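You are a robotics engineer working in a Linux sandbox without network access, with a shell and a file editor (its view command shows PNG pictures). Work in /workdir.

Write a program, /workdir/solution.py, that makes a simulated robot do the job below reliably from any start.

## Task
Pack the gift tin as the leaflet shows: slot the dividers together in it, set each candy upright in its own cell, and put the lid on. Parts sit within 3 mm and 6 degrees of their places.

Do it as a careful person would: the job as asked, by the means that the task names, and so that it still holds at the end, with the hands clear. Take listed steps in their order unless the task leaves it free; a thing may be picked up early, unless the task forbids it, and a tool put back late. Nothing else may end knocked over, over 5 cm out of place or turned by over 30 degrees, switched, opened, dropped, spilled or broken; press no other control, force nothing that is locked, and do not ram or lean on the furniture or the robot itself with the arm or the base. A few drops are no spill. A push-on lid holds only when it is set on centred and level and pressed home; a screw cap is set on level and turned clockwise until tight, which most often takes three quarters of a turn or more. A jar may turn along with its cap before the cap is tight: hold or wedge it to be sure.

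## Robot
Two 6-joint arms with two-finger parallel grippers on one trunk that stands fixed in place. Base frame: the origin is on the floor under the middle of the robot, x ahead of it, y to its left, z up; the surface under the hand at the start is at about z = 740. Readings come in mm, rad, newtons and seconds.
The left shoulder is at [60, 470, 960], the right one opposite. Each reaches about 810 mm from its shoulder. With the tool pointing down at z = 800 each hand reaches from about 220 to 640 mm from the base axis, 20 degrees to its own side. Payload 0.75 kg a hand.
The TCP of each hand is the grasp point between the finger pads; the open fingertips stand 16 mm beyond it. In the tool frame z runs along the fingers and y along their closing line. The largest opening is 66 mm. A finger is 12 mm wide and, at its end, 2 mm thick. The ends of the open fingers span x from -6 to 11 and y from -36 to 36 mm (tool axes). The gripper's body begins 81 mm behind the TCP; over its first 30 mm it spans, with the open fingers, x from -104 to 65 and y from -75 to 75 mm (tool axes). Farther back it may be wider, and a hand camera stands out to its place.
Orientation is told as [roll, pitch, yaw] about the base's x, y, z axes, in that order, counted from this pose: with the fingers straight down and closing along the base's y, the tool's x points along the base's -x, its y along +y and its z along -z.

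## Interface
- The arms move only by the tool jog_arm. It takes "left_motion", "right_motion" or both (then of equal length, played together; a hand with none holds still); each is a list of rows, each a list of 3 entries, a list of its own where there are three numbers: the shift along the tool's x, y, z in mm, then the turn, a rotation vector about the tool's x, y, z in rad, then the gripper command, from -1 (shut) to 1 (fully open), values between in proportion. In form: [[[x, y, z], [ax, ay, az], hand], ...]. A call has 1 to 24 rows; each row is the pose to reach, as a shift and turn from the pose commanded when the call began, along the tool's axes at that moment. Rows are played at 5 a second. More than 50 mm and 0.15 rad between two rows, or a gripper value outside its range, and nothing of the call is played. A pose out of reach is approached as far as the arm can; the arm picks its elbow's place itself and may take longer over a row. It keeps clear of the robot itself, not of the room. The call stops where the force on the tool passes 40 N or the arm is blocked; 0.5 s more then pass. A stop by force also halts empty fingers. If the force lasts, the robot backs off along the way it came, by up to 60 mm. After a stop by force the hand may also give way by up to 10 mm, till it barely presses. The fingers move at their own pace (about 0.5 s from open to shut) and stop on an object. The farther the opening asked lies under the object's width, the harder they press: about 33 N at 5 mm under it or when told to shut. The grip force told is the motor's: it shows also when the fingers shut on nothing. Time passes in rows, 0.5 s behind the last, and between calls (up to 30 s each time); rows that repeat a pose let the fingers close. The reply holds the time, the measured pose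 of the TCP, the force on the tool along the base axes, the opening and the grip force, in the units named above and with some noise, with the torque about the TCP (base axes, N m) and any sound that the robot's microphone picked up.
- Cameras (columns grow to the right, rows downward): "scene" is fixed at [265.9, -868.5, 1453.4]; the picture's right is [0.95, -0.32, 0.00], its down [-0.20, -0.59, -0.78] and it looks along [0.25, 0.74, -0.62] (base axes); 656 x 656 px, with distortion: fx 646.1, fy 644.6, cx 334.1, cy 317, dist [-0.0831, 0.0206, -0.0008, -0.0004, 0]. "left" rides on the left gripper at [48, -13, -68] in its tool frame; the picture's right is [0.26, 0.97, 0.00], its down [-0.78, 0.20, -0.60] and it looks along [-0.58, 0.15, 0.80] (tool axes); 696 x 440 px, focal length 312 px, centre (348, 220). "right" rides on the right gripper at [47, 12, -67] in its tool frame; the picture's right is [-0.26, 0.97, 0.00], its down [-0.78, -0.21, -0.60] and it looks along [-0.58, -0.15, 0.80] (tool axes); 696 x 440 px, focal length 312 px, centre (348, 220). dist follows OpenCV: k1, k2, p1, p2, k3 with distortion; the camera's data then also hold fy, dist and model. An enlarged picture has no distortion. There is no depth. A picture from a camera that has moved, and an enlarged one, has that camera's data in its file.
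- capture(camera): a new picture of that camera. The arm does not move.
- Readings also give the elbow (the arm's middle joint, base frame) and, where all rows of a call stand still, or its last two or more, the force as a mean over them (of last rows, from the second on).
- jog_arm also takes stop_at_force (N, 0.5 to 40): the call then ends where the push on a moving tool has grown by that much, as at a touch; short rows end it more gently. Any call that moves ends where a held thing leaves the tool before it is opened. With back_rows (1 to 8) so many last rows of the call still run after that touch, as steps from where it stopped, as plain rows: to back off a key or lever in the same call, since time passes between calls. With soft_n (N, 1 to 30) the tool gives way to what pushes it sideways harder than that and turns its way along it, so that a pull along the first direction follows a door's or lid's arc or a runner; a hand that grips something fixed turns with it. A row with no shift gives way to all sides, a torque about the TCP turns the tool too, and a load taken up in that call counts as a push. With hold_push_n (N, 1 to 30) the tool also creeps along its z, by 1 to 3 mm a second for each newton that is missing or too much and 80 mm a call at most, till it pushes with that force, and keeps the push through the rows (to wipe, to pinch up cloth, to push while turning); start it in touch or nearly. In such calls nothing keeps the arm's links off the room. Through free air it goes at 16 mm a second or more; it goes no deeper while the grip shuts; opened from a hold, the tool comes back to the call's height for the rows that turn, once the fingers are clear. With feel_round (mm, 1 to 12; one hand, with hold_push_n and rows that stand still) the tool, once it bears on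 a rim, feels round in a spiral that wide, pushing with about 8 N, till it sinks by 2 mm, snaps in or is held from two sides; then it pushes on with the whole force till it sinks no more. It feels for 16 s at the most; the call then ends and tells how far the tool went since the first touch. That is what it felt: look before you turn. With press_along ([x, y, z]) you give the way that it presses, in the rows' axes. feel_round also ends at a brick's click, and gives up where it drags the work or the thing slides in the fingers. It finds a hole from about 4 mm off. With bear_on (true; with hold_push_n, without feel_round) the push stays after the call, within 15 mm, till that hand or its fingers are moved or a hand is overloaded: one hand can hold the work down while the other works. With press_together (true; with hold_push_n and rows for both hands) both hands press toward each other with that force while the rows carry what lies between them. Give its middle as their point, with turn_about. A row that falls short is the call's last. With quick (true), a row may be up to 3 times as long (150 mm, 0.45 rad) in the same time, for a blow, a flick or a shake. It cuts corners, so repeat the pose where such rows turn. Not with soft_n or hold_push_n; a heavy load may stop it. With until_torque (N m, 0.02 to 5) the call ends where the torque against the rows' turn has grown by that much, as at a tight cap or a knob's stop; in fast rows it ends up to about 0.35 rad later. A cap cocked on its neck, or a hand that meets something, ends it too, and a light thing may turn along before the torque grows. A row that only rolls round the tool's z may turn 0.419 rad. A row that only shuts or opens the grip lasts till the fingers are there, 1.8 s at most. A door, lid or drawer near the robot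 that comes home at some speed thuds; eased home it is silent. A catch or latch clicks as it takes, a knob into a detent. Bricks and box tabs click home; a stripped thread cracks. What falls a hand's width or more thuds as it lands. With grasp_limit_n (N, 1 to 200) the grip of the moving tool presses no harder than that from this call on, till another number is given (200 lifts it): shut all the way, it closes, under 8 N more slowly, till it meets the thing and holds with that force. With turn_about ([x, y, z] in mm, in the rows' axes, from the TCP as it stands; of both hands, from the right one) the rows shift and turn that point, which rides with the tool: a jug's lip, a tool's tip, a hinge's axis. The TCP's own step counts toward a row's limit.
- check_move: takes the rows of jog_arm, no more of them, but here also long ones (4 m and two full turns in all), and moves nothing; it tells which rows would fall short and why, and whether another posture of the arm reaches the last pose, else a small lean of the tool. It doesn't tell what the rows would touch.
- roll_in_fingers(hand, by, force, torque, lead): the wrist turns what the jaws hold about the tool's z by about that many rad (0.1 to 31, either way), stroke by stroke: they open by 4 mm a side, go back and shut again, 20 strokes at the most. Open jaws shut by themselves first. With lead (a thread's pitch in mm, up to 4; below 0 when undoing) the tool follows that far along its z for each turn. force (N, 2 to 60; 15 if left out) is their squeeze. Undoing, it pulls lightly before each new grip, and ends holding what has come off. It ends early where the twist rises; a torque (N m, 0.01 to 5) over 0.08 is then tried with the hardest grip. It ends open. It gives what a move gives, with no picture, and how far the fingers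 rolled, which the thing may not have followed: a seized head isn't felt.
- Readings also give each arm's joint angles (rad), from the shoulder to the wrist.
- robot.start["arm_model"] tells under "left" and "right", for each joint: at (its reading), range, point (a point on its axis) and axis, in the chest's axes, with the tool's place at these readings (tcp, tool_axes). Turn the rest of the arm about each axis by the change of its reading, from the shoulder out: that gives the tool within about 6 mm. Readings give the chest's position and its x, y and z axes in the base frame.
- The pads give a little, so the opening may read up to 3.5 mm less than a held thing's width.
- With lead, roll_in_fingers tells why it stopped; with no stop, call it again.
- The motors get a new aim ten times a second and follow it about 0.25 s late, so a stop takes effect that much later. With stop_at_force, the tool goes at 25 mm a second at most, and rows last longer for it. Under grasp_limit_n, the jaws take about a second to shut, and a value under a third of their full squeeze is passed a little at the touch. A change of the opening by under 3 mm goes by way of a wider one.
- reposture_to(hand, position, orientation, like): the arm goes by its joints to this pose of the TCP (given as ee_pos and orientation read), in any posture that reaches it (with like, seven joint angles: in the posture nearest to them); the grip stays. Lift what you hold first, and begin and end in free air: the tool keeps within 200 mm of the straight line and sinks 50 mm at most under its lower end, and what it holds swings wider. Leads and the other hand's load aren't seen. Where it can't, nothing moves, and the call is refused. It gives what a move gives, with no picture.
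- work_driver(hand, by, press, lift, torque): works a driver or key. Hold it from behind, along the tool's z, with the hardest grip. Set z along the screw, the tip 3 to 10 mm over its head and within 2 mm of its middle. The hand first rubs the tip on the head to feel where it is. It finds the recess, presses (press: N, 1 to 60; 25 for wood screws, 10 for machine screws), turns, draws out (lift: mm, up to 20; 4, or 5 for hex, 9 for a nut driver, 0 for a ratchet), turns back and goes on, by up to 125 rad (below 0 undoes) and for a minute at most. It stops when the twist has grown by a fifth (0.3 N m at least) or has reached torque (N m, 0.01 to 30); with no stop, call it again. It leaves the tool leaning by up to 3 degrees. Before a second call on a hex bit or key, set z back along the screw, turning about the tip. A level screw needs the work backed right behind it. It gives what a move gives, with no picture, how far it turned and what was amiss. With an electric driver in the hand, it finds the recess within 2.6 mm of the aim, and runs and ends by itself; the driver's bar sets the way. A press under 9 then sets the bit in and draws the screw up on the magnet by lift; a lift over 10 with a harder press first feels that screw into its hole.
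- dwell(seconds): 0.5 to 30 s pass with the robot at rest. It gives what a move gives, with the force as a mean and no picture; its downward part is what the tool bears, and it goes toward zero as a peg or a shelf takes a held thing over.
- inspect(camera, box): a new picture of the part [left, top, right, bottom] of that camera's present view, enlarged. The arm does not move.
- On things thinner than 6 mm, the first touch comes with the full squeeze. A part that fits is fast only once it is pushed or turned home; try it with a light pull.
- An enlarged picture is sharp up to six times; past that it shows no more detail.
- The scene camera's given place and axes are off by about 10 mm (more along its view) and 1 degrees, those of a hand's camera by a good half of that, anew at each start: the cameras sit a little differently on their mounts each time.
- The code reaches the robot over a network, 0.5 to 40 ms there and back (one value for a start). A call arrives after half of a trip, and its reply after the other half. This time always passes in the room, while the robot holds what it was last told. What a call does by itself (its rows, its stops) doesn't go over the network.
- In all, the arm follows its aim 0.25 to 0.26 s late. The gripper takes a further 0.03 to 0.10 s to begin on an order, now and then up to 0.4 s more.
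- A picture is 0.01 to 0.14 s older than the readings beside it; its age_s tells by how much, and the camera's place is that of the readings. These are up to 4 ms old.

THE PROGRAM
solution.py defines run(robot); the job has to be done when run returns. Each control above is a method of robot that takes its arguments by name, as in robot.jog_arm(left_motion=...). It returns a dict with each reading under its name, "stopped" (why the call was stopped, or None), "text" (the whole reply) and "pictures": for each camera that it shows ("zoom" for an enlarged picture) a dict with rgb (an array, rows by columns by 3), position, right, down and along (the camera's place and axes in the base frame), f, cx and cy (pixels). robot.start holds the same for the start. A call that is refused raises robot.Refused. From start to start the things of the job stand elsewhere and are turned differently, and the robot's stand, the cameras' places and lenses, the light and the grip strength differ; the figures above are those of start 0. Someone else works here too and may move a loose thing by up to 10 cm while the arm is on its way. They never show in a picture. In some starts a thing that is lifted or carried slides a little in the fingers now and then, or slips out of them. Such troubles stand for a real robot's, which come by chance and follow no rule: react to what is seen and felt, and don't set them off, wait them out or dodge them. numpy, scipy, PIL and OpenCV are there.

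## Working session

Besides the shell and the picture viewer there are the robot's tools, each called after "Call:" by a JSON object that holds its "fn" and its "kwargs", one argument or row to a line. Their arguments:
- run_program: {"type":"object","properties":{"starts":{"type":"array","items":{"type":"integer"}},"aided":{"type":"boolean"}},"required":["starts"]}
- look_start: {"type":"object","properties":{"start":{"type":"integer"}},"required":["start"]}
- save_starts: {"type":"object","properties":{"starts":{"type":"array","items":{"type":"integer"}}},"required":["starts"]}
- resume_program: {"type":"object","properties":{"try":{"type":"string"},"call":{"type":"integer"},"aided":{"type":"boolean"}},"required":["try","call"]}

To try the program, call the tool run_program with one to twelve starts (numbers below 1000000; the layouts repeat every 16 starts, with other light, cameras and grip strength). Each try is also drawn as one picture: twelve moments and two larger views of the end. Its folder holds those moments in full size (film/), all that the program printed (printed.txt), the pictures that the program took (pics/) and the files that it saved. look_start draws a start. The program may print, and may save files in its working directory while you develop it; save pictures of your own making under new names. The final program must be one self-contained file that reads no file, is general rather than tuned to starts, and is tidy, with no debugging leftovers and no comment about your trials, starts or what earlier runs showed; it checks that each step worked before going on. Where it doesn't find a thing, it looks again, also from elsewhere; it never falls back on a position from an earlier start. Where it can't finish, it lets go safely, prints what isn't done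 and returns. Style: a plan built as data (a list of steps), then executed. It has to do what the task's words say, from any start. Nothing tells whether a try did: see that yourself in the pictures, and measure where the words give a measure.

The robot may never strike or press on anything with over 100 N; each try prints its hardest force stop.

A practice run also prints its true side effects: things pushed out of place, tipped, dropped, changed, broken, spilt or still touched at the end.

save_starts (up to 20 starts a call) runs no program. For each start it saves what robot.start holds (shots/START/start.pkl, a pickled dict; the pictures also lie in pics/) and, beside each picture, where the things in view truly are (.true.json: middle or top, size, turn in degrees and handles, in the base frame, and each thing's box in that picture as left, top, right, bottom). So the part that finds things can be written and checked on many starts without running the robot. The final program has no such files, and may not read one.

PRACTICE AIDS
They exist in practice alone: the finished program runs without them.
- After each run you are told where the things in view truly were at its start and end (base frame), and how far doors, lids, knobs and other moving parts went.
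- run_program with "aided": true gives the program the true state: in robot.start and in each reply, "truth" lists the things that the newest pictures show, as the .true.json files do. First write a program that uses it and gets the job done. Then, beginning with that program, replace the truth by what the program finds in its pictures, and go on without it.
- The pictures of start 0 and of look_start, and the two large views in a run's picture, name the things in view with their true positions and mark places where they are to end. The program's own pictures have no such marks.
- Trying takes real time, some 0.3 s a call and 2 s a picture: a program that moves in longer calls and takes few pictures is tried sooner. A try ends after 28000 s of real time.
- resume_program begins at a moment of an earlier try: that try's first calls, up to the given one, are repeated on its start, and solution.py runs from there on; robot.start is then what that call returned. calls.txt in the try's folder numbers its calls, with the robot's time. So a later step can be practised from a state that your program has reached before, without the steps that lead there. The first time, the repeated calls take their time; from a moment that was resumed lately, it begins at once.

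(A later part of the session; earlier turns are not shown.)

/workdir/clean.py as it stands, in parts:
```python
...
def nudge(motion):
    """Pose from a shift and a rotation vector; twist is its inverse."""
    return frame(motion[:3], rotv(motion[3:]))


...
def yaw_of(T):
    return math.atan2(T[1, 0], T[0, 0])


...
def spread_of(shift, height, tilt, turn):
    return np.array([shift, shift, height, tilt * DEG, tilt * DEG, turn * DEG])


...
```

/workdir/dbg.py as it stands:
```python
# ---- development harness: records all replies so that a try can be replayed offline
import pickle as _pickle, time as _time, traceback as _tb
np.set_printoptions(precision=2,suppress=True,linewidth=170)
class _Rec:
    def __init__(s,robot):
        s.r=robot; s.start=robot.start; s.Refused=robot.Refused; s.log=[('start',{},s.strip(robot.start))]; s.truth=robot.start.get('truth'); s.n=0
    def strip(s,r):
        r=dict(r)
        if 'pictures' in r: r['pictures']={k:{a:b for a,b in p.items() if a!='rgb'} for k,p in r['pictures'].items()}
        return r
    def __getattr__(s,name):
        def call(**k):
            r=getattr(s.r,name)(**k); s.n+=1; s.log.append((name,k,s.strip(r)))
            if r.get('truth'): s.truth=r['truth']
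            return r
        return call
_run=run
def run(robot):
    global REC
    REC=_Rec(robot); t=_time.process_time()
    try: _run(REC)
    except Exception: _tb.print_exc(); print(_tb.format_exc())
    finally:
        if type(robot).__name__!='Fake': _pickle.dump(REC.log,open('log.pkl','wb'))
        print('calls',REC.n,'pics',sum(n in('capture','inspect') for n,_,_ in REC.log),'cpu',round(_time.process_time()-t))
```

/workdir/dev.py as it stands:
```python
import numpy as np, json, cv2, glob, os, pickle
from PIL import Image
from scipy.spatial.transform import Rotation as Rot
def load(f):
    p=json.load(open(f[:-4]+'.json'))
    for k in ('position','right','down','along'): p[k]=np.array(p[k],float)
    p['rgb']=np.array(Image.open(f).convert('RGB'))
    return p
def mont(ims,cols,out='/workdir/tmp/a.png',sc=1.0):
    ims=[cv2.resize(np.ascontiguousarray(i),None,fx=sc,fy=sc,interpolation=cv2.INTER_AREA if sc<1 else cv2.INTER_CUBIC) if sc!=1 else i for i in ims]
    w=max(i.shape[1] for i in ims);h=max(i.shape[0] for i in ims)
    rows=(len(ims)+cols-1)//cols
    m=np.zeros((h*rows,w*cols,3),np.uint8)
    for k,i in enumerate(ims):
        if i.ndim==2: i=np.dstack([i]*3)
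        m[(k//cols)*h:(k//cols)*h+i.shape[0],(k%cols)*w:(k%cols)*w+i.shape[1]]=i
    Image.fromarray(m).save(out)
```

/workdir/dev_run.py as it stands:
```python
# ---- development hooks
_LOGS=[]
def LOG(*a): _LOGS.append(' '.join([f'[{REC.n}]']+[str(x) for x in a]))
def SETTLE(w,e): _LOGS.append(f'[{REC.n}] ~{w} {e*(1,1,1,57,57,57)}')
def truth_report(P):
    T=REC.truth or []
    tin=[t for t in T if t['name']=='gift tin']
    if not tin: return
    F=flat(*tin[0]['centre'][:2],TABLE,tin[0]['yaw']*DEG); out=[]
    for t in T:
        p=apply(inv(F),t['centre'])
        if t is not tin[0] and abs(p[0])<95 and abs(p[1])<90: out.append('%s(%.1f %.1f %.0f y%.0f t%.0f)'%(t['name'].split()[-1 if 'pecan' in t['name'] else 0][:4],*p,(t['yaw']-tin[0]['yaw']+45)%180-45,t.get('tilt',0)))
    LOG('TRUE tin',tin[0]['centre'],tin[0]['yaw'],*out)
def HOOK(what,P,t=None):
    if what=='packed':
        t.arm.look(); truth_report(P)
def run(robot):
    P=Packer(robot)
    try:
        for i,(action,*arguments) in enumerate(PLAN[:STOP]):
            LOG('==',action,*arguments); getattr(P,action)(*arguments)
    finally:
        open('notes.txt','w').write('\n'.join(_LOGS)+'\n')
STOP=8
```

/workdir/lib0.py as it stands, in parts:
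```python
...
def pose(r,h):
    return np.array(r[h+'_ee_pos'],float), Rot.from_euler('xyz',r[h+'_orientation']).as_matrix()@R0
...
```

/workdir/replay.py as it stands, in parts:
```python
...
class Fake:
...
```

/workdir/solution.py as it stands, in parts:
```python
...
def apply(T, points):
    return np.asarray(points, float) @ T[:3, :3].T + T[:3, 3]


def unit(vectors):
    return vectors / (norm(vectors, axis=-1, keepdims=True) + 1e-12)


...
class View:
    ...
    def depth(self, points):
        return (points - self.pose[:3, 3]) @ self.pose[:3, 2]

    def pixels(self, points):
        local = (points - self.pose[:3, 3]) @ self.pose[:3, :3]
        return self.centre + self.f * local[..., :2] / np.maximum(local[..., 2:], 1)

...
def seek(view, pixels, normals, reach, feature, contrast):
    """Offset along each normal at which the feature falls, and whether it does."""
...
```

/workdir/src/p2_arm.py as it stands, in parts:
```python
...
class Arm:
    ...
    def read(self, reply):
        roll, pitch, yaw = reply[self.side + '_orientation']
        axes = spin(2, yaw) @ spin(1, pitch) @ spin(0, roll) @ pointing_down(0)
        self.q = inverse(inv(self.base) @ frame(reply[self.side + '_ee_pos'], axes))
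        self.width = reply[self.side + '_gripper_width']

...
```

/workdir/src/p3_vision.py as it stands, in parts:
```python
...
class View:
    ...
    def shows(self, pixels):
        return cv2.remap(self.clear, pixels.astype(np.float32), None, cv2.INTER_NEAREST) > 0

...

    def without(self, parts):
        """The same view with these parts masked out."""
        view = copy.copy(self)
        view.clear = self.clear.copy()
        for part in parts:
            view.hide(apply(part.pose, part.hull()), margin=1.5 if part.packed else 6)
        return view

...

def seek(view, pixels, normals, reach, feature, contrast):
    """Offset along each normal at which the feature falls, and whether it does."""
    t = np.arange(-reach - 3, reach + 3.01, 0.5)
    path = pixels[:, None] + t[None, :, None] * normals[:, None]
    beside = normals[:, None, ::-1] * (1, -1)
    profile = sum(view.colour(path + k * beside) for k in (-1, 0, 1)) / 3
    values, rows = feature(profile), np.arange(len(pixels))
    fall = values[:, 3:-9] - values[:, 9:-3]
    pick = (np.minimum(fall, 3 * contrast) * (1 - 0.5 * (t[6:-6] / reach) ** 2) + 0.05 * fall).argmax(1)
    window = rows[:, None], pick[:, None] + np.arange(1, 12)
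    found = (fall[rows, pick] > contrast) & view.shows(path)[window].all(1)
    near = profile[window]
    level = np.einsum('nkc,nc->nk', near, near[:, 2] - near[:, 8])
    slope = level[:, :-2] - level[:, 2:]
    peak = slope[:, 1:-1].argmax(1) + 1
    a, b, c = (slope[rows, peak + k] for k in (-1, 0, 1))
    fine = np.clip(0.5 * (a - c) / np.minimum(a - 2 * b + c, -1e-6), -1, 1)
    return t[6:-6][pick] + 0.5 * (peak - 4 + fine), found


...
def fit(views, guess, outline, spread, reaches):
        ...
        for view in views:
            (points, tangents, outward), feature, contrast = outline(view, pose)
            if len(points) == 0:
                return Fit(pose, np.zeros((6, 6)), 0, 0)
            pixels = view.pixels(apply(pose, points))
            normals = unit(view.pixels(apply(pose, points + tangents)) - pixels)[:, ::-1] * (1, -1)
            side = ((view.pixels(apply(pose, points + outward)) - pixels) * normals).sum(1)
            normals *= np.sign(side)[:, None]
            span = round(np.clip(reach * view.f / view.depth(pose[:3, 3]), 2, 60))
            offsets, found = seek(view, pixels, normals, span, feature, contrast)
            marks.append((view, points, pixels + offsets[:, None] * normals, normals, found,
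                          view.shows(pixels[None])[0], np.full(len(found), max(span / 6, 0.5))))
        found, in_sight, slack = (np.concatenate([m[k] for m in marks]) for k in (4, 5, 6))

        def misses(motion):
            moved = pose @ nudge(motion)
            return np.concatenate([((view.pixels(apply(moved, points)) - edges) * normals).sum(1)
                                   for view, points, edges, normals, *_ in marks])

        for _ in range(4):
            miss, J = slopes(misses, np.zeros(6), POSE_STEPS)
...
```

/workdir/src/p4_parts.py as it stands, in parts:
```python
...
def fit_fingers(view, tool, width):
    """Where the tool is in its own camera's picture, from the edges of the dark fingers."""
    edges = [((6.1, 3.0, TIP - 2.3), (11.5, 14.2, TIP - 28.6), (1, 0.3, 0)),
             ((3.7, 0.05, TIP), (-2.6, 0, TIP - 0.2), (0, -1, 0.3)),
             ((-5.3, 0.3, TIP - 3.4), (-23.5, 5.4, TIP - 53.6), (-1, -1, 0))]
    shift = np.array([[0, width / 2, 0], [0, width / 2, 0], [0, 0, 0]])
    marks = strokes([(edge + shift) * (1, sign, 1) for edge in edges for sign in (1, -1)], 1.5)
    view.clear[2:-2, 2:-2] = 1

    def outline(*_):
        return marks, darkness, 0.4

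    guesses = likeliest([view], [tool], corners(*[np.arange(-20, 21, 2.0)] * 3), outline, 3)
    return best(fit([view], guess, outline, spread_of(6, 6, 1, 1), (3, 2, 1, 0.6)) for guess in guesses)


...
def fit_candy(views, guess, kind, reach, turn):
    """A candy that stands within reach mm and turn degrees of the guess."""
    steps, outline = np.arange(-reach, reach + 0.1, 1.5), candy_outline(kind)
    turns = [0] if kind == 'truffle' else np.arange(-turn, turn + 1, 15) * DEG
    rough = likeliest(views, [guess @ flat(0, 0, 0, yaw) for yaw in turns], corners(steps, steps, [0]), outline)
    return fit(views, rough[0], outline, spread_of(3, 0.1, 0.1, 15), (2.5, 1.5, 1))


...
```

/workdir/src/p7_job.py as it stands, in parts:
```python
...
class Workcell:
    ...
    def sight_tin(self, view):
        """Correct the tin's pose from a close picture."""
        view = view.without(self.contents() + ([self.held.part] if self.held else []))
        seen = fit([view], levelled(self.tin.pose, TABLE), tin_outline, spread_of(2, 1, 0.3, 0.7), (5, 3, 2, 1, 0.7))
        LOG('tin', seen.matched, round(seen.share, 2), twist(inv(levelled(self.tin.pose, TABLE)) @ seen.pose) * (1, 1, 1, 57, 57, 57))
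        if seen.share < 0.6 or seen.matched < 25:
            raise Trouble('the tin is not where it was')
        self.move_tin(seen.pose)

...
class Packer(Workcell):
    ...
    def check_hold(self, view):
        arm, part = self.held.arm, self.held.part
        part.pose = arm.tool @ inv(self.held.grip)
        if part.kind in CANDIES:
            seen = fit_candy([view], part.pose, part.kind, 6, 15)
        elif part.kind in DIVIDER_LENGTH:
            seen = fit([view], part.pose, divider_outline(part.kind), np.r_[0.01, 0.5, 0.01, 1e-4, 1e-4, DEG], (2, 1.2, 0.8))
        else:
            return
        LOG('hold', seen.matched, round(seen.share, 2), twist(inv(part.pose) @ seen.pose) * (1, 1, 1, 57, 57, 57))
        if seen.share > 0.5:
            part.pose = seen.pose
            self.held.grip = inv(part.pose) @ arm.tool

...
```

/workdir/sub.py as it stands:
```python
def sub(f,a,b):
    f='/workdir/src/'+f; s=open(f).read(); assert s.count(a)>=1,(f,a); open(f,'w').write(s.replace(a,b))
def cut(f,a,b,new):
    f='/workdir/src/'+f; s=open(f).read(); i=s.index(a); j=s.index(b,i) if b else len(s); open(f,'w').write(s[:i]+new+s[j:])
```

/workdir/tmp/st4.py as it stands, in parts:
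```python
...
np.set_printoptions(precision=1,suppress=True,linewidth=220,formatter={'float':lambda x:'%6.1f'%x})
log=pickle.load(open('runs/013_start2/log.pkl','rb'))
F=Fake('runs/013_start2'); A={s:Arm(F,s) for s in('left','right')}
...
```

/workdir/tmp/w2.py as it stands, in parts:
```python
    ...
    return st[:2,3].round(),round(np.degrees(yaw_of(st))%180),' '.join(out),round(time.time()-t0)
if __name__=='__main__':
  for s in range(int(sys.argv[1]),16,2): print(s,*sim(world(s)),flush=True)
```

Call:
{"fn": "run_program", "kwargs": {
  "starts": [2,7],
  "aided": true
}}

```text
start 2: the program ran to its end; ended at 156 s after 80 calls; force stops 0; side effects: none; picture: runs/020_start2/film.png
truly, at the start (base frame, mm): gift tin middle [392.0, -86.0, 761.0], turned 18.0 degrees; short divider middle [373.0, 211.0, 756.0], turned 5.0 degrees; long divider middle [377.0, 171.0, 756.0], turned 5.0 degrees; short divider middle [381.0, 131.0, 756.0], turned 5.0 degrees; long divider middle [384.0, 91.0, 756.0], turned 5.0 degrees; pecan praline middle [454.0, -222.0, 755.0], turned 0.0 degrees; divinity candy middle [615.0, -273.0, 755.0], turned -50.0 degrees; pecan chocolate middle [608.0, -72.0, 755.0], turned 155.0 degrees; pecan praline middle [395.0, -377.0, 759.0], turned 92.0 degrees; foil truffle middle [681.0, -291.0, 755.0], turned 152.0 degrees; pecan praline middle [596.0, -434.0, 755.0], turned -165.0 degrees; pecan chocolate middle [602.0, -185.0, 755.0], turned 75.0 degrees; divinity candy middle [666.0, -153.0, 755.0], turned -120.0 degrees; pecan praline middle [420.0, -458.0, 759.0], turned 146.0 degrees; window lid middle [610.0, 182.0, 759.0], turned -89.0 degrees; candy tray middle [385.0, -367.0, 744.0], turned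 -85.0 degrees
truly, at the end (base frame, mm): gift tin middle [392.0, -86.0, 761.0], turned 18.0 degrees; short divider middle [373.0, 211.0, 756.0], turned 5.0 degrees; long divider middle [377.0, 171.0, 756.0], turned 5.0 degrees; short divider middle [381.0, 131.0, 756.0], turned 5.0 degrees; long divider middle [384.0, 91.0, 756.0], turned 5.0 degrees; pecan praline middle [454.0, -222.0, 755.0], turned 0.0 degrees; divinity candy middle [615.0, -273.0, 755.0], turned -50.0 degrees; pecan chocolate middle [608.0, -72.0, 755.0], turned 155.0 degrees; pecan praline middle [395.0, -377.0, 759.0], turned 92.0 degrees; foil truffle middle [681.0, -291.0, 755.0], turned 152.0 degrees; pecan praline middle [596.0, -434.0, 755.0], turned -165.0 degrees; pecan chocolate middle [602.0, -185.0, 755.0], turned 75.0 degrees; divinity candy middle [666.0, -153.0, 755.0], turned -120.0 degrees; pecan praline middle [420.0, -458.0, 759.0], turned 146.0 degrees; window lid middle [610.0, 182.0, 759.0], turned -89.0 degrees; sign post middle [433.0, 552.0, 788.0], turned -90.0 degrees
Traceback (most recent call last):
  File "solution.py", line 1437, in run
    try: _run(REC)
         ~~~~^^^^^
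  File "solution.py", line 1412, in run
    LOG('==',action,*arguments); getattr(P,action)(*arguments)
                                 ~~~~~~~~~~~~~~~~~^^^^^^^^^^^^
  File "solution.py", line 1356, in bring_tin
    self.transfer(plan_transfer(self.arms, self.tin, [station], self.parts))
    ~~~~~~~~~~~~~^^^^^^^^^^^^^^^^^^^^^^^^^^^^^^^^^^^^^^^^^^^^^^^^^^^^^^^^^^^
  File "solution.py", line 1347, in transfer
    self.pick(transfer)
    ~~~~~~~~~^^^^^^^^^^
  File "solution.py", line 1272, in pick
    self.sight(arm, part)
    ~~~~~~~~~~^^^^^^^^^^^
  File "solution.py", line 1249, in sight
    return self.sight_tin(view)
           ~~~~~~~~~~~~~~^^^^^^
  File "solution.py", line 1226, in sight_tin
    raise Trouble('the tin is not where it was')
<run_path>.Trouble: the tin is not where it was
Traceback (most recent call last):
  File "solution.py", line 1437, in run
    try: _run(REC)
         ~~~~^^^^^
  File "solution.py", line 1412, in run
    LOG('==',action,*arguments); getattr(P,action)(*arguments)
                                 ~~~~~~~~~~~~~~~~~^^^^^^^^^^^^
  File "solution.py", line 1356, in bring_tin
    self.transfer(plan_transfer(self.arms, self.tin, [station], self.parts))
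    ~~~~~~~~~~~~~^^^^^^^^^^^^^^^^^^^^^^^^^^^^^^^^^^^^^^^^^^^^^^^^^^^^^^^^^^^
  File "solution.py", line 1347, in transfer
    self.pick(transfer)
    ~~~~~~~~~^^^^^^^^^^
  File "solution.py", line 1272, in pick
    self.sight(arm, part)
    ~~~~~~~~~~^^^^^^^^^^^
  File "solution.py", line 1249, in sight
    return self.sight_tin(view)
           ~~~~~~~~~~~~~~^^^^^^
  File "solution.py", line 1226, in sight_tin
    raise Trouble('the tin is not where it was')
<run_path>.Trouble: the tin is not where it was

calls 80 pics 33 cpu 9

start 7: the program ran to its end; ended at 344 s after 195 calls; force stops 0; side effects: gt long1 is still touched; picture: runs/020_start7/film.png
truly, at the start (base frame, mm): gift tin middle [561.0, 142.0, 761.0], turned -180.0 degrees; short divider middle [424.0, 405.0, 756.0], turned -20.0 degrees; long divider middle [410.0, 367.0, 756.0], turned -20.0 degrees; short divider middle [397.0, 329.0, 756.0], turned -20.0 degrees; long divider middle [383.0, 292.0, 756.0], turned -20.0 degrees; pecan praline middle [434.0, -324.0, 755.0], turned -172.0 degrees; divinity candy middle [654.0, -320.0, 755.0], turned 134.0 degrees; pecan chocolate middle [386.0, 111.0, 755.0], turned -65.0 degrees; pecan praline middle [535.0, -158.0, 759.0], turned -110.0 degrees; foil truffle middle [316.0, 69.0, 755.0], turned -164.0 degrees; pecan praline middle [314.0, -74.0, 755.0], turned 98.0 degrees; pecan chocolate middle [598.0, 1.0, 755.0], turned 25.0 degrees; divinity candy middle [572.0, -89.0, 759.0], turned 3.0 degrees; pecan praline middle [685.0, -229.0, 755.0], turned -56.0 degrees; window lid middle [734.0, 407.0, 759.0], turned -4.0 degrees; candy tray middle [473.0, -169.0, 744.0], turned -90.0 degrees
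truly, at the end (base frame, mm): gift tin middle [353.0, 50.0, 761.0], turned 180.0 degrees; short divider middle [424.0, 405.0, 756.0], turned -20.0 degrees; long divider middle [410.0, 367.0, 756.0], turned -20.0 degrees; short divider middle [397.0, 330.0, 756.0], turned -20.0 degrees; long divider middle [351.0, 77.0, 807.0], turned 0.0 degrees; pecan praline middle [434.0, -324.0, 755.0], turned -172.0 degrees; divinity candy middle [654.0, -320.0, 755.0], turned 134.0 degrees; pecan chocolate middle [439.0, -142.0, 759.0], turned 2.0 degrees; pecan praline middle [535.0, -158.0, 759.0], turned -110.0 degrees; foil truffle middle [433.0, -224.0, 759.0], turned -96.0 degrees; pecan praline middle [314.0, -74.0, 755.0], turned 98.0 degrees; pecan chocolate middle [598.0, 1.0, 755.0], turned 25.0 degrees; divinity candy middle [572.0, -89.0, 759.0], turned 3.0 degrees; pecan praline middle [685.0, -229.0, 755.0], turned -56.0 degrees; window lid middle [734.0, 407.0, 759.0], turned -4.0 degrees; divider block middle [404.0, 348.0, 747.0], turned -110.0 degrees
Traceback (most recent call last):
  File "solution.py", line 1437, in run
    try: _run(REC)
         ~~~~^^^^^
  File "solution.py", line 1412, in run
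    LOG('==',action,*arguments); getattr(P,action)(*arguments)
                                 ~~~~~~~~~~~~~~~~~^^^^^^^^^^^^
  File "solution.py", line 1370, in pack
    self.transfer(chosen, True)
    ~~~~~~~~~~~~~^^^^^^^^^^^^^^
  File "solution.py", line 1348, in transfer
    self.put(into_tin)
    ~~~~~~~~^^^^^^^^^^
  File "solution.py", line 1328, in put
    self.sight_tin(view)
    ~~~~~~~~~~~~~~^^^^^^
  File "solution.py", line 1226, in sight_tin
    raise Trouble('the tin is not where it was')
<run_path>.Trouble: the tin is not where it was
Traceback (most recent call last):
  File "solution.py", line 1437, in run
    try: _run(REC)
         ~~~~^^^^^
  File "solution.py", line 1412, in run
    LOG('==',action,*arguments); getattr(P,action)(*arguments)
                                 ~~~~~~~~~~~~~~~~~^^^^^^^^^^^^
  File "solution.py", line 1370, in pack
    self.transfer(chosen, True)
    ~~~~~~~~~~~~~^^^^^^^^^^^^^^
  File "solution.py", line 1348, in transfer
    self.put(into_tin)
    ~~~~~~~~^^^^^^^^^^
  File "solution.py", line 1328, in put
    self.sight_tin(view)
    ~~~~~~~~~~~~~~^^^^^^
  File "solution.py", line 1226, in sight_tin
    raise Trouble('the tin is not where it was')
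<run_path>.Trouble: the tin is not where it was

calls 195 pics 53 cpu 16
```

```bash
cd /workdir; for d in runs/020*; do echo $d; grep -v '~' $d/notes.txt; done
```

```text
runs/020_start2
[0] == survey
[75] == bring_tin
[75] transfer right tin [391.02 -87.07] -> [360. -30.] lean 0
[80] tin 38 0.51 [-0.67  0.01 -0.28 -0.03  0.03  0.07]
runs/020_start7
[0] == survey
[76] == bring_tin
[76] transfer right chocolate [383.01 111.26] -> [ 430. -140.] lean 30
[78] sight chocolate 46 0.77 [-3.48  1.55  0.   -0.    0.    4.08]
[88] gripped chocolate 32.7 [ 0.56  0.26  0.76 -0.04  0.65 -0.07] [-0.85  0.04  0.03]
[92] hold 17 0.28 [-1.65  2.04  0.   -0.   -0.    1.9 ]
[99] put chocolate [ 0.89 -0.68 -0.74 -0.36 -0.02  0.22]
[101] transfer right truffle [314.21  70.76] -> [ 430. -220.] lean 20
[104] sight truffle 30 0.5 [ 1.33 -0.47  0.    0.   -0.   -2.93]
[112] gripped truffle 32.2 [ 0.36 -0.83 -0.88  0.5   0.64 -0.36] [-0.78  0.86  0.05]
[117] hold 18 0.4 [-0.06 -0.15  0.    0.   -0.    0.96]
[123] put truffle [-1.94  0.96  0.29  0.42  0.33 -0.02]
[125] transfer left tin [557.71 143.81] -> [350.  50.] lean 0
[130] tin 74 0.9 [-1.14 -0.38  0.12  0.03 -0.15 -0.01]
[140] gripped tin 2.4 [-0.83 -0.02 -0.64  0.15  0.48  0.1 ] [-0.2   0.02  0.18]
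[149] put tin [-0.87  1.06 -0.28  0.22  0.36 -0.1 ]
[177] == pack long divider 0 0.5
[177] transfer left long divider [376.5  291.99] -> [349.35  76.08] lean 0
[182] sight long divider 80 0.91 [ 1.96  0.26 -0.05 -0.    0.    1.18]
[191] gripped long divider 0.6 [ 0.33  0.33 -0.42 -0.41  0.01 -0.4 ] [-0.03 -0.09  0.2 ]
[193] hold 16 0.76 [ 0.    0.06  0.   -0.    0.   -0.14]
[195] tin 58 0.59 [-0.    0.08 -0.19  0.04  0.    0.02]
```

```bash
cd /workdir; sed -i 's/_tb.print_exc(); print(_tb.format_exc())/print(_tb.format_exc()[-420:])/' dbg.py
cat > fits.py <<'EOF'
"""replay a run with the present solution.py; collect all fits. usage: fits.py RUN call,call,... [cols]"""
import sys,os,importlib.util,io,contextlib; sys.path.insert(0,'/workdir')
import numpy as np,cv2
from replay import *
from dev import mont
def load(path='/workdir/solution.py'):
    sp=importlib.util.spec_from_file_location('S',path); S=importlib.util.module_from_spec(sp); sys.modules['S']=S; sp.loader.exec_module(S); return S
def replay(d,S=None,stop=10**9):
    S=S or load(); F=[]; of=S.fit; fk=Fake(os.path.abspath(d),stop)
    def fit(views,g,o,*a,**k):
        r=of(views,g,o,*a,**k); F.append((fk.i,views,g,o,a,r)); return r
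    S.fit=fit; cwd=os.getcwd(); os.chdir('/workdir/tmp')
    try:
        with contextlib.redirect_stdout(io.StringIO()): S.run(fk)
    except Done: pass
    os.chdir(cwd); S.fit=of
    return S,F
def show(S,v,o,pose,reach=1):
    im=v.rgb.copy(); im[v.clear==0]=im[v.clear==0]*.85+(0,0,30); im=np.clip(im,0,255).astype(np.uint8)
    (p,t,out),f,c=o(v,pose); px=v.pixels(S.apply(pose,p)); n=S.unit(v.pixels(S.apply(pose,p+t))-px)[:,::-1]*(1,-1)
    n*=np.sign(((v.pixels(S.apply(pose,p+out))-px)*n).sum(1))[:,None]
    span=round(np.clip(reach*v.f/v.depth(pose[:3,3]),2,60)); off,found=S.seek(v,px,n,span,f,c); ok=found&(abs(off)<2*max(span/6,.5))
    for u,a,b in zip(px,ok,found):
        if abs(u).max()<3000: cv2.circle(im,tuple(np.round(u*8).astype(int).tolist()),8,(0,255,0) if a else (255,255,0) if b else (0,80,255),-1,cv2.LINE_AA,3)
    return im
if __name__=='__main__':
    ims=[]
    for d,calls in zip(sys.argv[1::2],sys.argv[2::2]):
        calls=[int(c) for c in calls.split(',')]; S,F=replay(glob.glob(f'/workdir/runs/{d}')[0],stop=max(calls)+2)
        for c in calls:
            fs=[f for f in F if f[0]==c]
            if not fs: print('no fit at',c); continue
            i,views,g,o,a,r=fs[-1]; ims.append(show(S,views[-1],o,r.pose,a[-1][-1] if a else 1)); print(c,r.matched,round(r.share,2))
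    mont(ims,min(2,len(ims)))
EOF
python fits.py 020_start2 80 020_start7 195,193,92,117,104
```

```text
80 38 0.51
195 58 0.59
193 16 0.76
92 17 0.28
117 18 0.4
104 30 0.5Traceback (most recent call last):
  File "/workdir/solution.py", line 1437, in run
    try: _run(REC)
         ~~~~^^^^^
  File "/workdir/solution.py", line 1412, in run
    LOG('==',action,*arguments); getattr(P,action)(*arguments)
                                 ~~~~~~~~~~~~~~~~~^^^^^^^^^^^^
  File "/workdir/solution.py", line 1356, in bring_tin
    self.transfer(plan_transfer(self.arms, self.tin, [station], self.parts))
    ~~~~~~~~~~~~~^^^^^^^^^^^^^^^^^^^^^^^^^^^^^^^^^^^^^^^^^^^^^^^^^^^^^^^^^^^
  File "/workdir/solution.py", line 1347, in transfer
    self.pick(transfer)
    ~~~~~~~~~^^^^^^^^^^
  File "/workdir/solution.py", line 1272, in pick
    self.sight(arm, part)
    ~~~~~~~~~~^^^^^^^^^^^
  File "/workdir/solution.py", line 1249, in sight
    return self.sight_tin(view)
           ~~~~~~~~~~~~~~^^^^^^
  File "/workdir/solution.py", line 1226, in sight_tin
    raise Trouble('the tin is not where it was')
S.Trouble: the tin is not where it was
Traceback (most recent call last):
  File "/workdir/solution.py", line 1437, in run
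    try: _run(REC)
         ~~~~^^^^^
  File "/workdir/solution.py", line 1412, in run
    LOG('==',action,*arguments); getattr(P,action)(*arguments)
                                 ~~~~~~~~~~~~~~~~~^^^^^^^^^^^^
  File "/workdir/solution.py", line 1370, in pack
    self.transfer(chosen, True)
    ~~~~~~~~~~~~~^^^^^^^^^^^^^^
  File "/workdir/solution.py", line 1348, in transfer
    self.put(into_tin)
    ~~~~~~~~^^^^^^^^^^
  File "/workdir/solution.py", line 1328, in put
    self.sight_tin(view)
    ~~~~~~~~~~~~~~^^^^^^
  File "/workdir/solution.py", line 1226, in sight_tin
    raise Trouble('the tin is not where it was')
S.Trouble: the tin is not where it was
```

View /workdir/tmp/a.png

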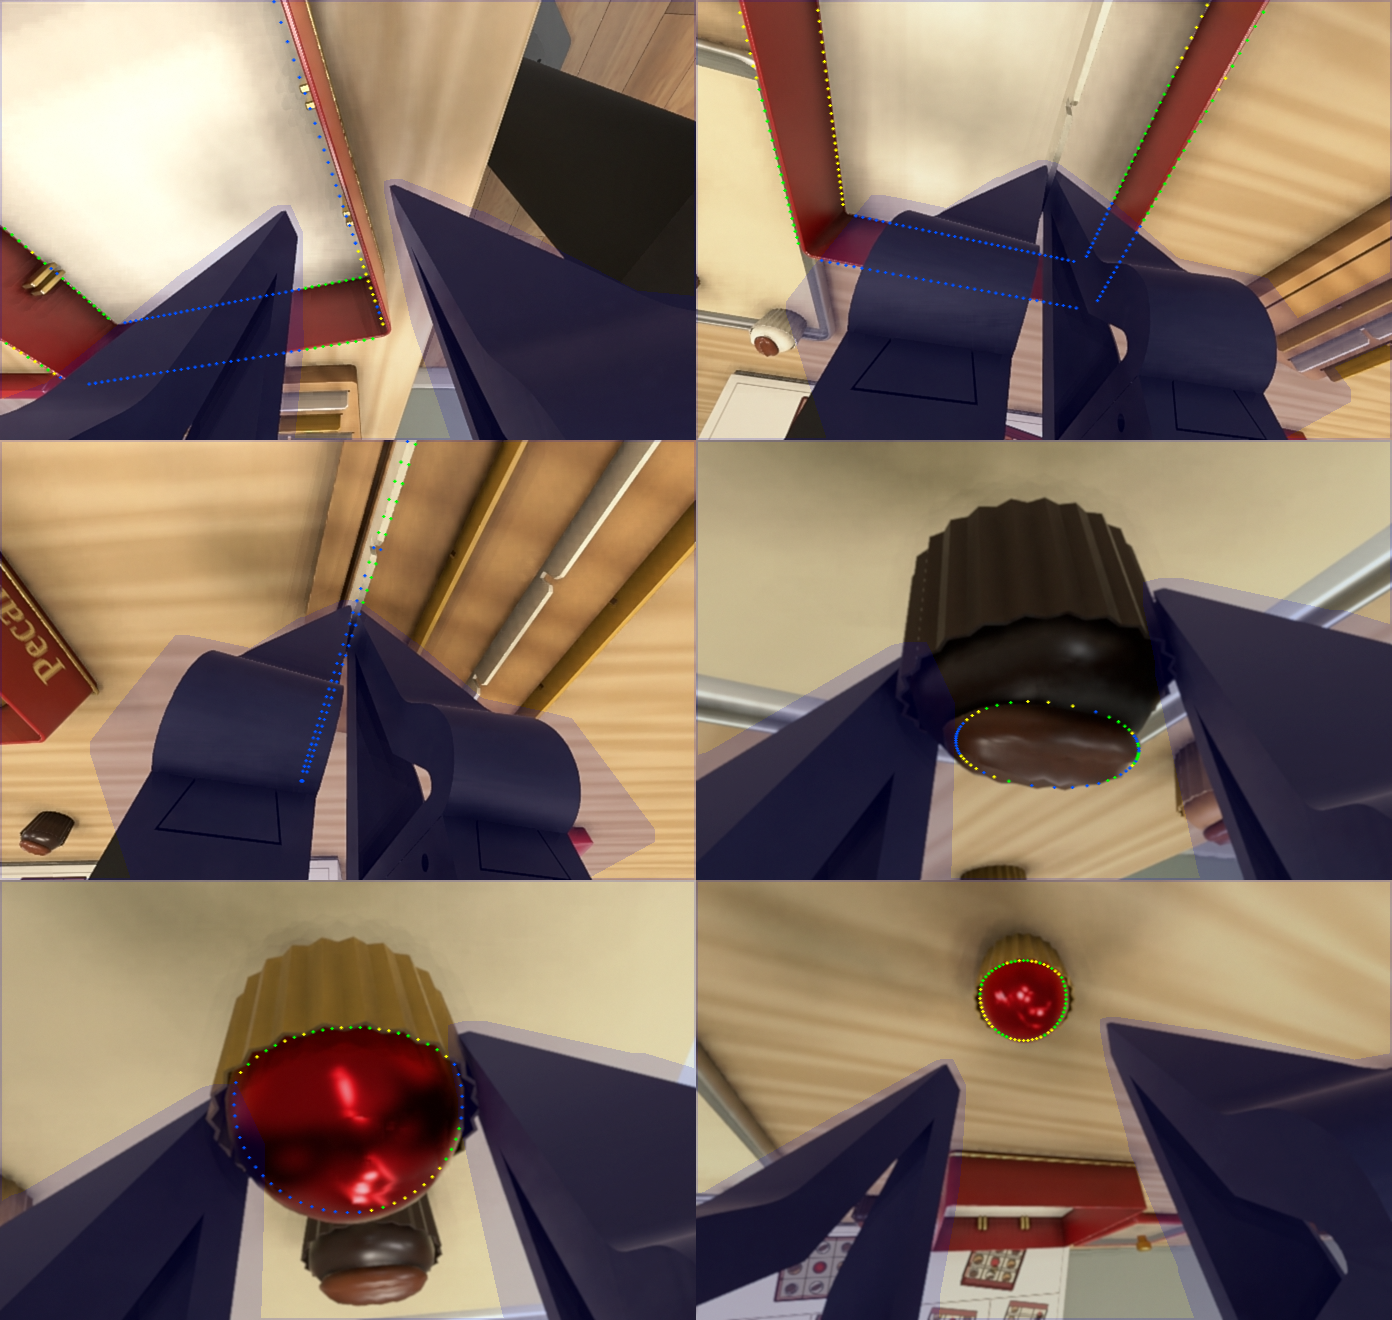

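```bash
cd /workdir; cat > tmp/q.py <<'EOF'
import sys; sys.path.insert(0,'/workdir')
from fits import *
np.set_printoptions(precision=2,suppress=True,linewidth=170)
sys.stderr=io.StringIO()
d='/workdir/runs/020_start7'
S,F=replay(d); log=pickle.load(open(d+'/log.pkl','rb'))
print([t for t in log[92][2]['truth'] if 'choc' in t['name']])
for i,v,g,o,a,r in F:
    if i in (78,92,104,117,182,193):
        T=min(log[i][2]['truth'],key=lambda t:np.linalg.norm(np.array(t['centre'])-r.pose[:3,3]))
        print(i,T['name'],T['centre'],T['yaw'],T['size'],'guess',g[:3,3],'fit',r.pose[:3,3],round(np.degrees(S.yaw_of(r.pose)),1))
for i in range(76,125):
    for t in log[i][2].get('truth') or []:
        if 'choc' in t['name'] and t['centre'][0]<500: print(i,log[i][0],t['centre'],t['yaw'],end=' | ')
EOF
python tmp/q.py
```

```text
[{'name': 'pecan chocolate', 'centre': [436.0, -143.0, 781.0], 'size': [35.0, 35.0, 30.0], 'yaw': 1.0, 'tilt': 1, 'foot_top_z': [766.0, 796.0]}, {'name': 'pecan chocolate', 'centre': [598.0, 1.0, 755.0], 'size': [35.0, 35.0, 30.0], 'yaw': 25.0, 'tilt': 0, 'foot_top_z': [740.0, 769.0]}]
78 pecan chocolate [386.0, 111.0, 755.0] -65.0 [35.0, 35.0, 30.0] guess [383.38 114.59 740.  ] fit [383.25 115.06 740.  ] -65.6
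92 pecan chocolate [436.0, -143.0, 781.0] 1.0 [35.0, 35.0, 30.0] guess [ 427.41 -138.96  765.77] fit [ 427.26 -138.42  765.77] 1.9
104 foil truffle [316.0, 69.0, 755.0] -164.0 [35.0, 35.0, 30.0] guess [315.7   70.63 740.  ] fit [315.49  70.17 740.  ] -8.2
117 foil truffle [435.0, -223.0, 783.0] -96.0 [35.0, 35.0, 30.0] guess [ 431.72 -219.09  767.02] fit [ 431.82 -219.22  767.02] 61.0
182 long divider [383.0, 292.0, 756.0] -20.0 [174.0, 2.0, 20.0] guess [378.38 291.32 746.  ] fit [378.42 291.53 745.95] -19.8
193 long divider [382.0, 293.0, 789.0] -20.0 [174.0, 2.0, 20.0] guess [376.68 292.95 779.34] fit [376.7  293.   779.34] -19.8
76 capture [386.0, 111.0, 755.0] -65.0 | 77 jog_arm [386.0, 111.0, 755.0] -65.0 | 78 capture [386.0, 111.0, 755.0] -65.0 | 79 jog_arm [386.0, 111.0, 755.0] -65.0 | 80 jog_arm [386.0, 111.0, 755.0] -65.0 | 81 jog_arm [386.0, 111.0, 755.0] -65.0 | 82 jog_arm [386.0, 111.0, 755.0] -65.0 | 83 jog_arm [386.0, 111.0, 755.0] -65.0 | 84 jog_arm [386.0, 111.0, 755.0] -65.0 | 85 jog_arm [386.0, 111.0, 755.0] -65.0 | 86 jog_arm [386.0, 111.0, 755.0] -65.0 | 87 jog_arm [386.0, 111.0, 755.0] -65.0 | 88 jog_arm [387.0, 111.0, 755.0] -64.0 | 89 jog_arm [386.0, 111.0, 785.0] -64.0 | 90 jog_arm [436.0, -143.0, 781.0] 1.0 | 91 capture [436.0, -143.0, 781.0] 1.0 | 92 inspect [436.0, -143.0, 781.0] 1.0 | 93 jog_arm [437.0, -142.0, 780.0] 2.0 | 94 jog_arm [436.0, -143.0, 772.0] 2.0 | 95 jog_arm [437.0, -142.0, 768.0] 2.0 | 96 jog_arm [437.0, -142.0, 766.0] 2.0 | 97 jog_arm [437.0, -142.0, 763.0] 2.0 | 98 jog_arm [437.0, -143.0, 761.0] 2.0 | 99 jog_arm [438.0, -142.0, 759.0] 2.0 | 100 jog_arm [439.0, -142.0, 759.0] 2.0 | 101 jog_arm [439.0, -142.0, 759.0] 2.0 | 102 jog_arm [439.0, -142.0, 759.0] 2.0 | 103 jog_arm [439.0, -142.0, 759.0] 2.0 | 104 capture [439.0, -142.0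, 759.0] 2.0 | 105 jog_arm [439.0, -142.0, 759.0] 2.0 | 106 jog_arm [439.0, -142.0, 759.0] 2.0 | 107 jog_arm [439.0, -142.0, 759.0] 2.0 | 108 jog_arm [439.0, -142.0, 759.0] 2.0 | 109 jog_arm [439.0, -142.0, 759.0] 2.0 | 110 jog_arm [439.0, -142.0, 759.0] 2.0 | 111 jog_arm [439.0, -142.0, 759.0] 2.0 | 112 jog_arm [439.0, -142.0, 759.0] 2.0 | 113 jog_arm [439.0, -142.0, 759.0] 2.0 | 114 jog_arm [439.0, -142.0, 759.0] 2.0 | 115 jog_arm [439.0, -142.0, 759.0] 2.0 | 116 capture [439.0, -142.0, 759.0] 2.0 | 117 inspect [439.0, -142.0, 759.0] 2.0 | 118 jog_arm [439.0, -142.0, 759.0] 2.0 | 119 jog_arm [439.0, -142.0, 759.0] 2.0 | 120 jog_arm [439.0, -142.0, 759.0] 2.0 | 121 jog_arm [439.0, -142.0, 759.0] 2.0 | 122 jog_arm [439.0, -142.0, 759.0] 2.0 | 123 jog_arm [439.0, -142.0, 759.0] 2.0 | 124 jog_arm [439.0, -142.0, 759.0] 2.0 | 
```

```bash
cd /workdir; cat > tmp/q.py <<'EOF'
import sys; sys.path.insert(0,'/workdir')
from fits import *
np.set_printoptions(precision=2,suppress=True,linewidth=170)
d='/workdir/runs/020_start7'
S,F=replay(d); log=pickle.load(open(d+'/log.pkl','rb')); ims=[]
for i,v,g,o,a,r in F:
    if i in (78,92,104,117):
        r2=S.fit(v,r.pose,o,S.spread_of(5,5,0.1,15),(4,3,2,1.5,1,1))
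        print(i,r2.pose[:3,3]-r.pose[:3,3],r2.matched,round(r2.share,2),np.sqrt(np.diag(np.linalg.inv(r2.information[:3,:3]))), 'cam',v[0].pose[:3,3]-r.pose[:3,3])
        im=show(S,v[0],o,r2.pose); u=v[0].pixels(S.apply(r2.pose,(0,0,22))).astype(int); h=int(26*v[0].f/v[0].depth(r2.pose[:3,3]))
        ims.append(cv2.resize(cv2.getRectSubPix(im,(2*h,2*h),tuple(map(float,u))),(400,400),interpolation=cv2.INTER_CUBIC))
mont(ims,4)
EOF
python tmp/q.py 2>/dev/null
```

```text
78 [-0.08 -0.11  0.1 ] 45 0.75 [0.72 1.   0.94] cam [-43.88 -71.7   93.68]
92 [ 0.99 -0.53  0.56] 22 0.46 [0.95 1.35 0.71] cam [ 49.11 -63.56  63.14]
104 [-0.5  -0.39  1.18] 46 0.77 [0.6  0.39 0.88] cam [-66.1  -24.79 108.02]
117 [ 0.33 -1.22  1.73] 22 0.5 [0.71 0.46 0.78] cam [ -5.7  -69.4   76.66]
```

View /workdir/tmp/a.png

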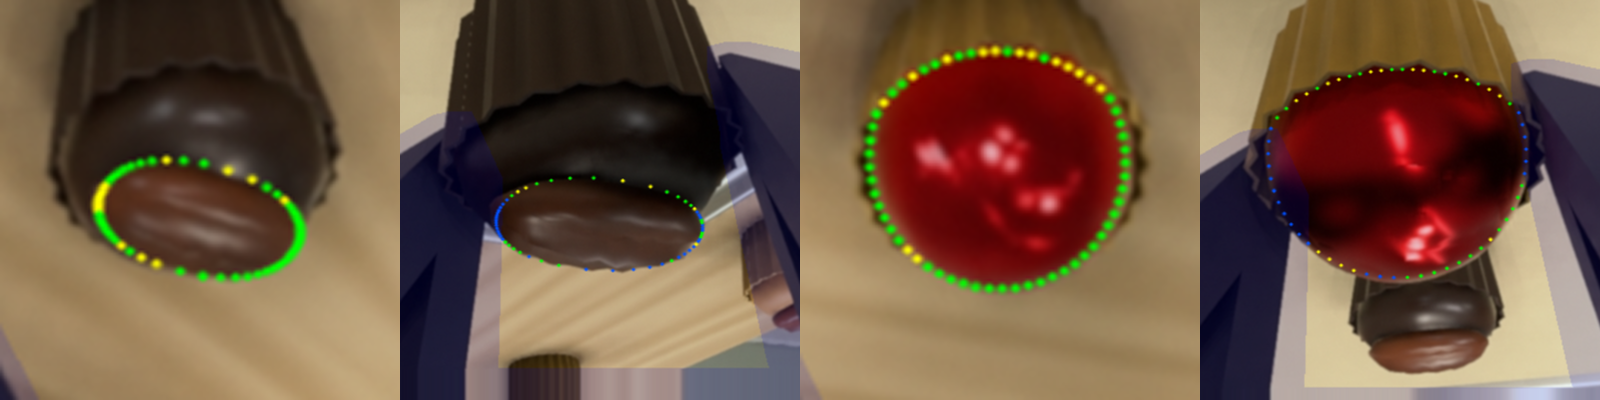

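```bash
cd /workdir; cat > tmp/e1.py <<'EOF'
import sys; sys.path.insert(0,'/workdir')
from sub import *
sub('p3_vision.py','''            span = round(np.clip(reach * view.f / view.depth(pose[:3, 3]), 2, 60))
            offsets, found = seek(view, pixels, normals, span, feature, contrast)
            marks.append((view, points, pixels + offsets[:, None] * normals, normals, found,
                          view.shows(pixels[None])[0], np.full(len(found), max(span / 6, 0.5))))
''','''            shown = view.shows(pixels[None])[0]
            spans = np.clip(reach * view.f / np.maximum(view.depth(apply(pose, points)), 1), 2, 60)
            offsets, found = seek(view, pixels, normals, spans, feature, contrast)
            marks.append((view, points, pixels + offsets[:, None] * normals, normals, found, shown, spans / 4))
''')
sub('p3_vision.py','''def seek(view, pixels, normals, reach, feature, contrast):
    """Offset along each normal at which the feature falls, and whether it does."""
    t = np.arange(-reach - 3, reach + 3.01, 0.5)
''','''def seek(view, pixels, normals, spans, feature, contrast):
    """Offset along each normal, within its span, at which the feature falls, and whether it does."""
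    reach = math.ceil(spans.max())
    t = np.arange(-reach - 3, reach + 3.01, 0.5)
''')
sub('p3_vision.py','''    fall = values[:, 3:-9] - values[:, 9:-3]
    pick = (np.minimum(fall, 3 * contrast) * (1 - 0.5 * (t[6:-6] / reach) ** 2) + 0.05 * fall).argmax(1)
''','''    away = abs(t[6:-6]) / spans[:, None]
    fall = (values[:, 3:-9] - values[:, 9:-3]) * (away <= 1)
    pick = (np.minimum(fall, 3 * contrast) * (1 - 0.5 * away ** 2) + 0.05 * fall).argmax(1)
''')
sub('p3_vision.py','''    def without(self, parts):''','''    def unmasked(self):
        view = copy.copy(self)
        view.clear = np.pad(np.ones(np.subtract(self.rgb.shape[:2], 4), np.uint8), 2)
        return view

    def without(self, parts):''')
sub('p4_parts.py','''    view.clear[2:-2, 2:-2] = 1

''','''    view = view.unmasked()

''')
sub('p7_job.py','(5, 3, 2, 1, 0.7))','(5, 3, 2, 1.5, 1))')
sub('p7_job.py','fit_candy([view], part.pose, part.kind, 6, 15)','fit_candy([view.unmasked()], part.pose, part.kind, 6, 15)')
EOF
python tmp/e1.py; python build.py dev_run.py dbg.py
python - <<'EOF'
import re
s=open('/workdir/fits.py').read()
s=s.replace("span=round(np.clip(reach*v.f/v.depth(pose[:3,3]),2,60)); off,found=S.seek(v,px,n,span,f,c); ok=found&(abs(off)<2*max(span/6,.5))","span=np.clip(reach*v.f/np.maximum(v.depth(S.apply(pose,p)),1),2,60); off,found=S.seek(v,px,n,span,f,c); ok=found&(abs(off)<span/2)")
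open('/workdir/fits.py','w').write(s)
EOF
cat > tmp/q.py <<'EOF'
import sys; sys.path.insert(0,'/workdir')
from fits import *
np.set_printoptions(precision=2,suppress=True,linewidth=170)
for d in sys.argv[1:]:
    S,F=replay('/workdir/runs/'+d); print('\n'.join(l for l in S._LOGS if '~' not in l and 'put' not in l and 'gripped' not in l))
EOF
python tmp/q.py 020_start2 020_start7
```

```text
[0] == survey
[75] == bring_tin
[75] transfer right tin [390.96 -87.06] -> [360. -30.] lean 0
[80] tin 69 0.92 [-1.97 -0.37  0.16  0.   -0.15 -0.05]
[0] == survey
[76] == bring_tin
[76] transfer right chocolate [381.82 109.93] -> [ 430. -140.] lean 30
[78] sight chocolate 52 0.87 [-3.29  3.24  0.   -0.    0.   -3.23]
[92] hold 37 0.62 [-1.01  1.82  0.   -0.    0.   11.4 ]
[102] transfer right truffle [314.23  70.36] -> [ 430. -220.] lean 20
[104] sight truffle 40 0.67 [ 1.02 -0.65 -0.    0.   -0.   -2.56]
[117] hold 1 0.02 [ 5.97  4.49 -0.    0.   -0.    0.  ]
[128] transfer left tin [557.29 142.57] -> [350.  50.] lean 0
[131] tin 74 0.9 [-1.11 -0.36  0.1   0.03 -0.14  0.01]
[182] == pack long divider 0 0.5
[182] transfer left long divider [373.5  291.99] -> [349.24  74.58] lean 0
[187] sight long divider 86 0.98 [ 5.57  0.12 -0.47  0.    0.    1.09]
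[199] hold 5 0.18 [ 0.  -0.1 -0.   0.  -0.   0.1]
[201] tin 63 0.64 [ 0.    0.4  -0.13  0.03  0.   -0.11]
```

```bash
cd /workdir; cat > tmp/q2.py <<'EOF'
import sys; sys.path.insert(0,'/workdir')
from fits import *
np.set_printoptions(precision=2,suppress=True,linewidth=170)
ims=[]
for d in sys.argv[1:]:
    S,F=replay('/workdir/runs/'+d)
    for i,v,g,o,a,r in F:
        if o is S.tin_outline and a[-1][0]==5:
            v=v[0]; pose=r.pose
            (p,t,out),f,c=o(v,pose); px=v.pixels(S.apply(pose,p)); n=S.unit(v.pixels(S.apply(pose,p+t))-px)[:,::-1]*(1,-1)
            n*=np.sign(((v.pixels(S.apply(pose,p+out))-px)*n).sum(1))[:,None]
            dep=v.depth(S.apply(pose,p)); off,found=S.seek(v,px,n,np.clip(2*v.f/np.maximum(dep,1),2,60),f,c); mm=off*dep/v.f
            keys=[tuple(np.round(np.r_[oo[:2],pp[2]]).astype(int)) for oo,pp in zip(out,p)]
            print(d,i,'eye',(S.inv(pose)@v.pose)[:3,3])
            for k in sorted(set(keys)):
                m=np.array([x==k for x in keys])&found
                if m.sum()>3: print('   ',[int(x) for x in k],m.sum(),'mm',np.median(mm[m]).round(2),'sd',mm[m].std().round(2))
            if i==195: ims=[cv2.resize(v.rgb[20:140,30:190].astype(np.uint8),None,fx=4,fy=4,interpolation=cv2.INTER_CUBIC),cv2.resize(v.rgb[20:140,420:580].astype(np.uint8),None,fx=4,fy=4,interpolation=cv2.INTER_CUBIC)]
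mont(ims,2)
EOF
python tmp/q2.py 020_start2 020_start7
```

```text
020_start2 80 eye [-102.91  -48.82  129.58]
    [-1, 0, 4] 17 mm -0.09 sd 0.25
    [0, -1, 4] 9 mm -0.08 sd 0.14
    [0, 1, 42] 9 mm -0.04 sd 0.08
    [1, 0, 42] 38 mm -0.08 sd 0.54
020_start7 130 eye [-101.13   53.56  152.72]
    [-1, 0, 4] 17 mm -0.1 sd 0.38
    [0, -1, 4] 6 mm 0.04 sd 0.02
    [0, -1, 42] 9 mm 0.0 sd 0.05
    [0, 1, 4] 9 mm 0.27 sd 0.04
    [1, 0, 42] 36 mm -0.02 sd 0.23
020_start7 195 eye [-55.72  13.65 164.72]
    [0, -1, 4] 25 mm -0.09 sd 0.25
    [0, -1, 42] 26 mm -0.01 sd 0.32
    [0, 1, 4] 26 mm 0.92 sd 0.08
    [0, 1, 42] 22 mm -0.22 sd 0.53
```

View /workdir/tmp/a.png

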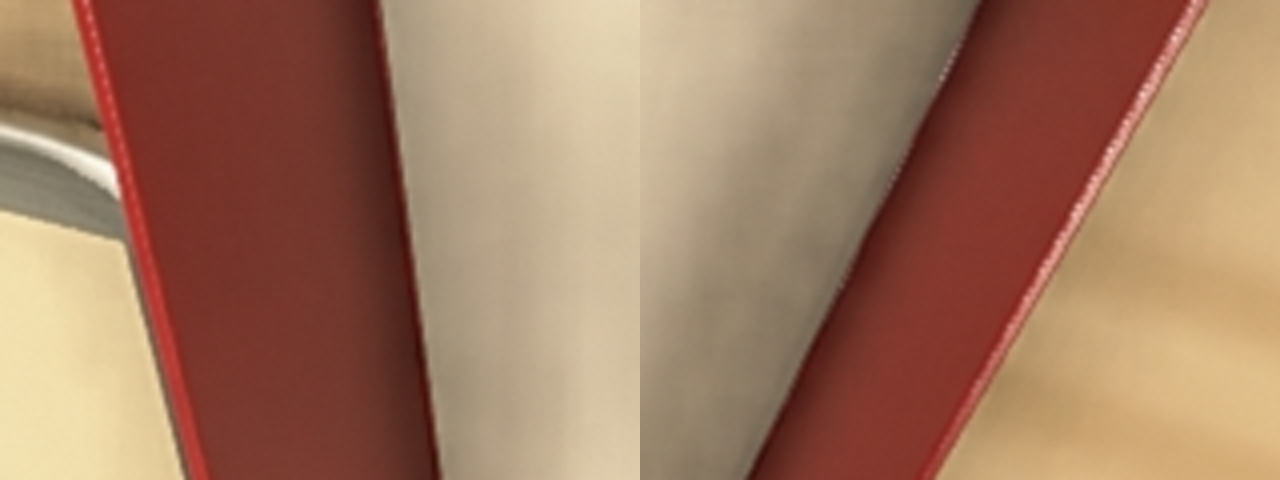

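```bash
cd /workdir; cat > tmp/q2.py <<'EOF'
import sys; sys.path.insert(0,'/workdir')
from fits import *
from scipy.optimize import least_squares
np.set_printoptions(precision=2,suppress=True,linewidth=170)
M=[]
for d in sys.argv[1:]:
    S,F=replay('/workdir/runs/'+d); seen=set()
    for i,v,g,o,a,r in sorted(F,key=lambda f:-f[-1].matched):
        if o is S.tin_outline and r.share>.6 and id(v[0].rgb) not in seen:
            v=v[0]; pose=r.pose; seen.add(id(v.rgb))
            (p,t,out),f,c=o(v,pose); px=v.pixels(S.apply(pose,p)); n=S.unit(v.pixels(S.apply(pose,p+t))-px)[:,::-1]*(1,-1)
            n*=np.sign(((v.pixels(S.apply(pose,p+out))-px)*n).sum(1))[:,None]
            dep=v.depth(S.apply(pose,p)); off,k=S.seek(v,px,n,np.clip(2*v.f/np.maximum(dep,1),2,60),f,c)
            ax=np.abs(out[:,1])>.5; sg=np.sign((p*np.abs(out)).sum(1)); typ=np.where(p[:,2]<10,0,np.where((p*out).sum(1)>0,1,2))
            M.append((v,pose,p[k],(px+off[:,None]*n)[k],n[k],(np.abs(out)*sg[:,None])[k],typ[k],ax[k]))
print(len(M))
def res(x):
    R=[]
    for j,(v,pose,p,e,n,o,typ,ax) in enumerate(M):
        q=p+o*(x[0]*(typ==0)+x[2]*(typ==1)+x[3]*(typ==2)+x[6]*ax)[:,None]+np.outer(x[1]*(typ==0)+x[4]*(typ==2),(0,0,1))
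        R.append(((v.pixels(S.apply(pose@S.nudge(x[7+6*j:13+6*j]),q))-e)*n).sum(1)+x[5]); R.append(x[7+6*j:13+6*j]*(.05,.05,.05,10,10,10))
    return np.concatenate(R+[x[[2]]*100,x[:7]*.5])
r=least_squares(res,np.zeros(7+6*len(M)),loss='soft_l1',f_scale=.3,x_scale='jac',max_nfev=15)
print('floor off,z, outer rim, inner rim off,z, px bias, y extra',r.x[:7],np.median(abs(res(0*r.x))),np.median(abs(r.fun)))
EOF
python tmp/q2.py 020_start2; python tmp/q2.py 020_start7
```

```text
22
floor off,z, outer rim, inner rim off,z, px bias, y extra [-0.17  0.33 -0.    0.35 -1.49 -0.1   0.02] 0.1564522832627561 0.11033857342768963
35
floor off,z, outer rim, inner rim off,z, px bias, y extra [-0.98  0.32  0.   -2.45 -3.48 -0.51  0.26] 0.20338446646862807 0.12625499531821774
```

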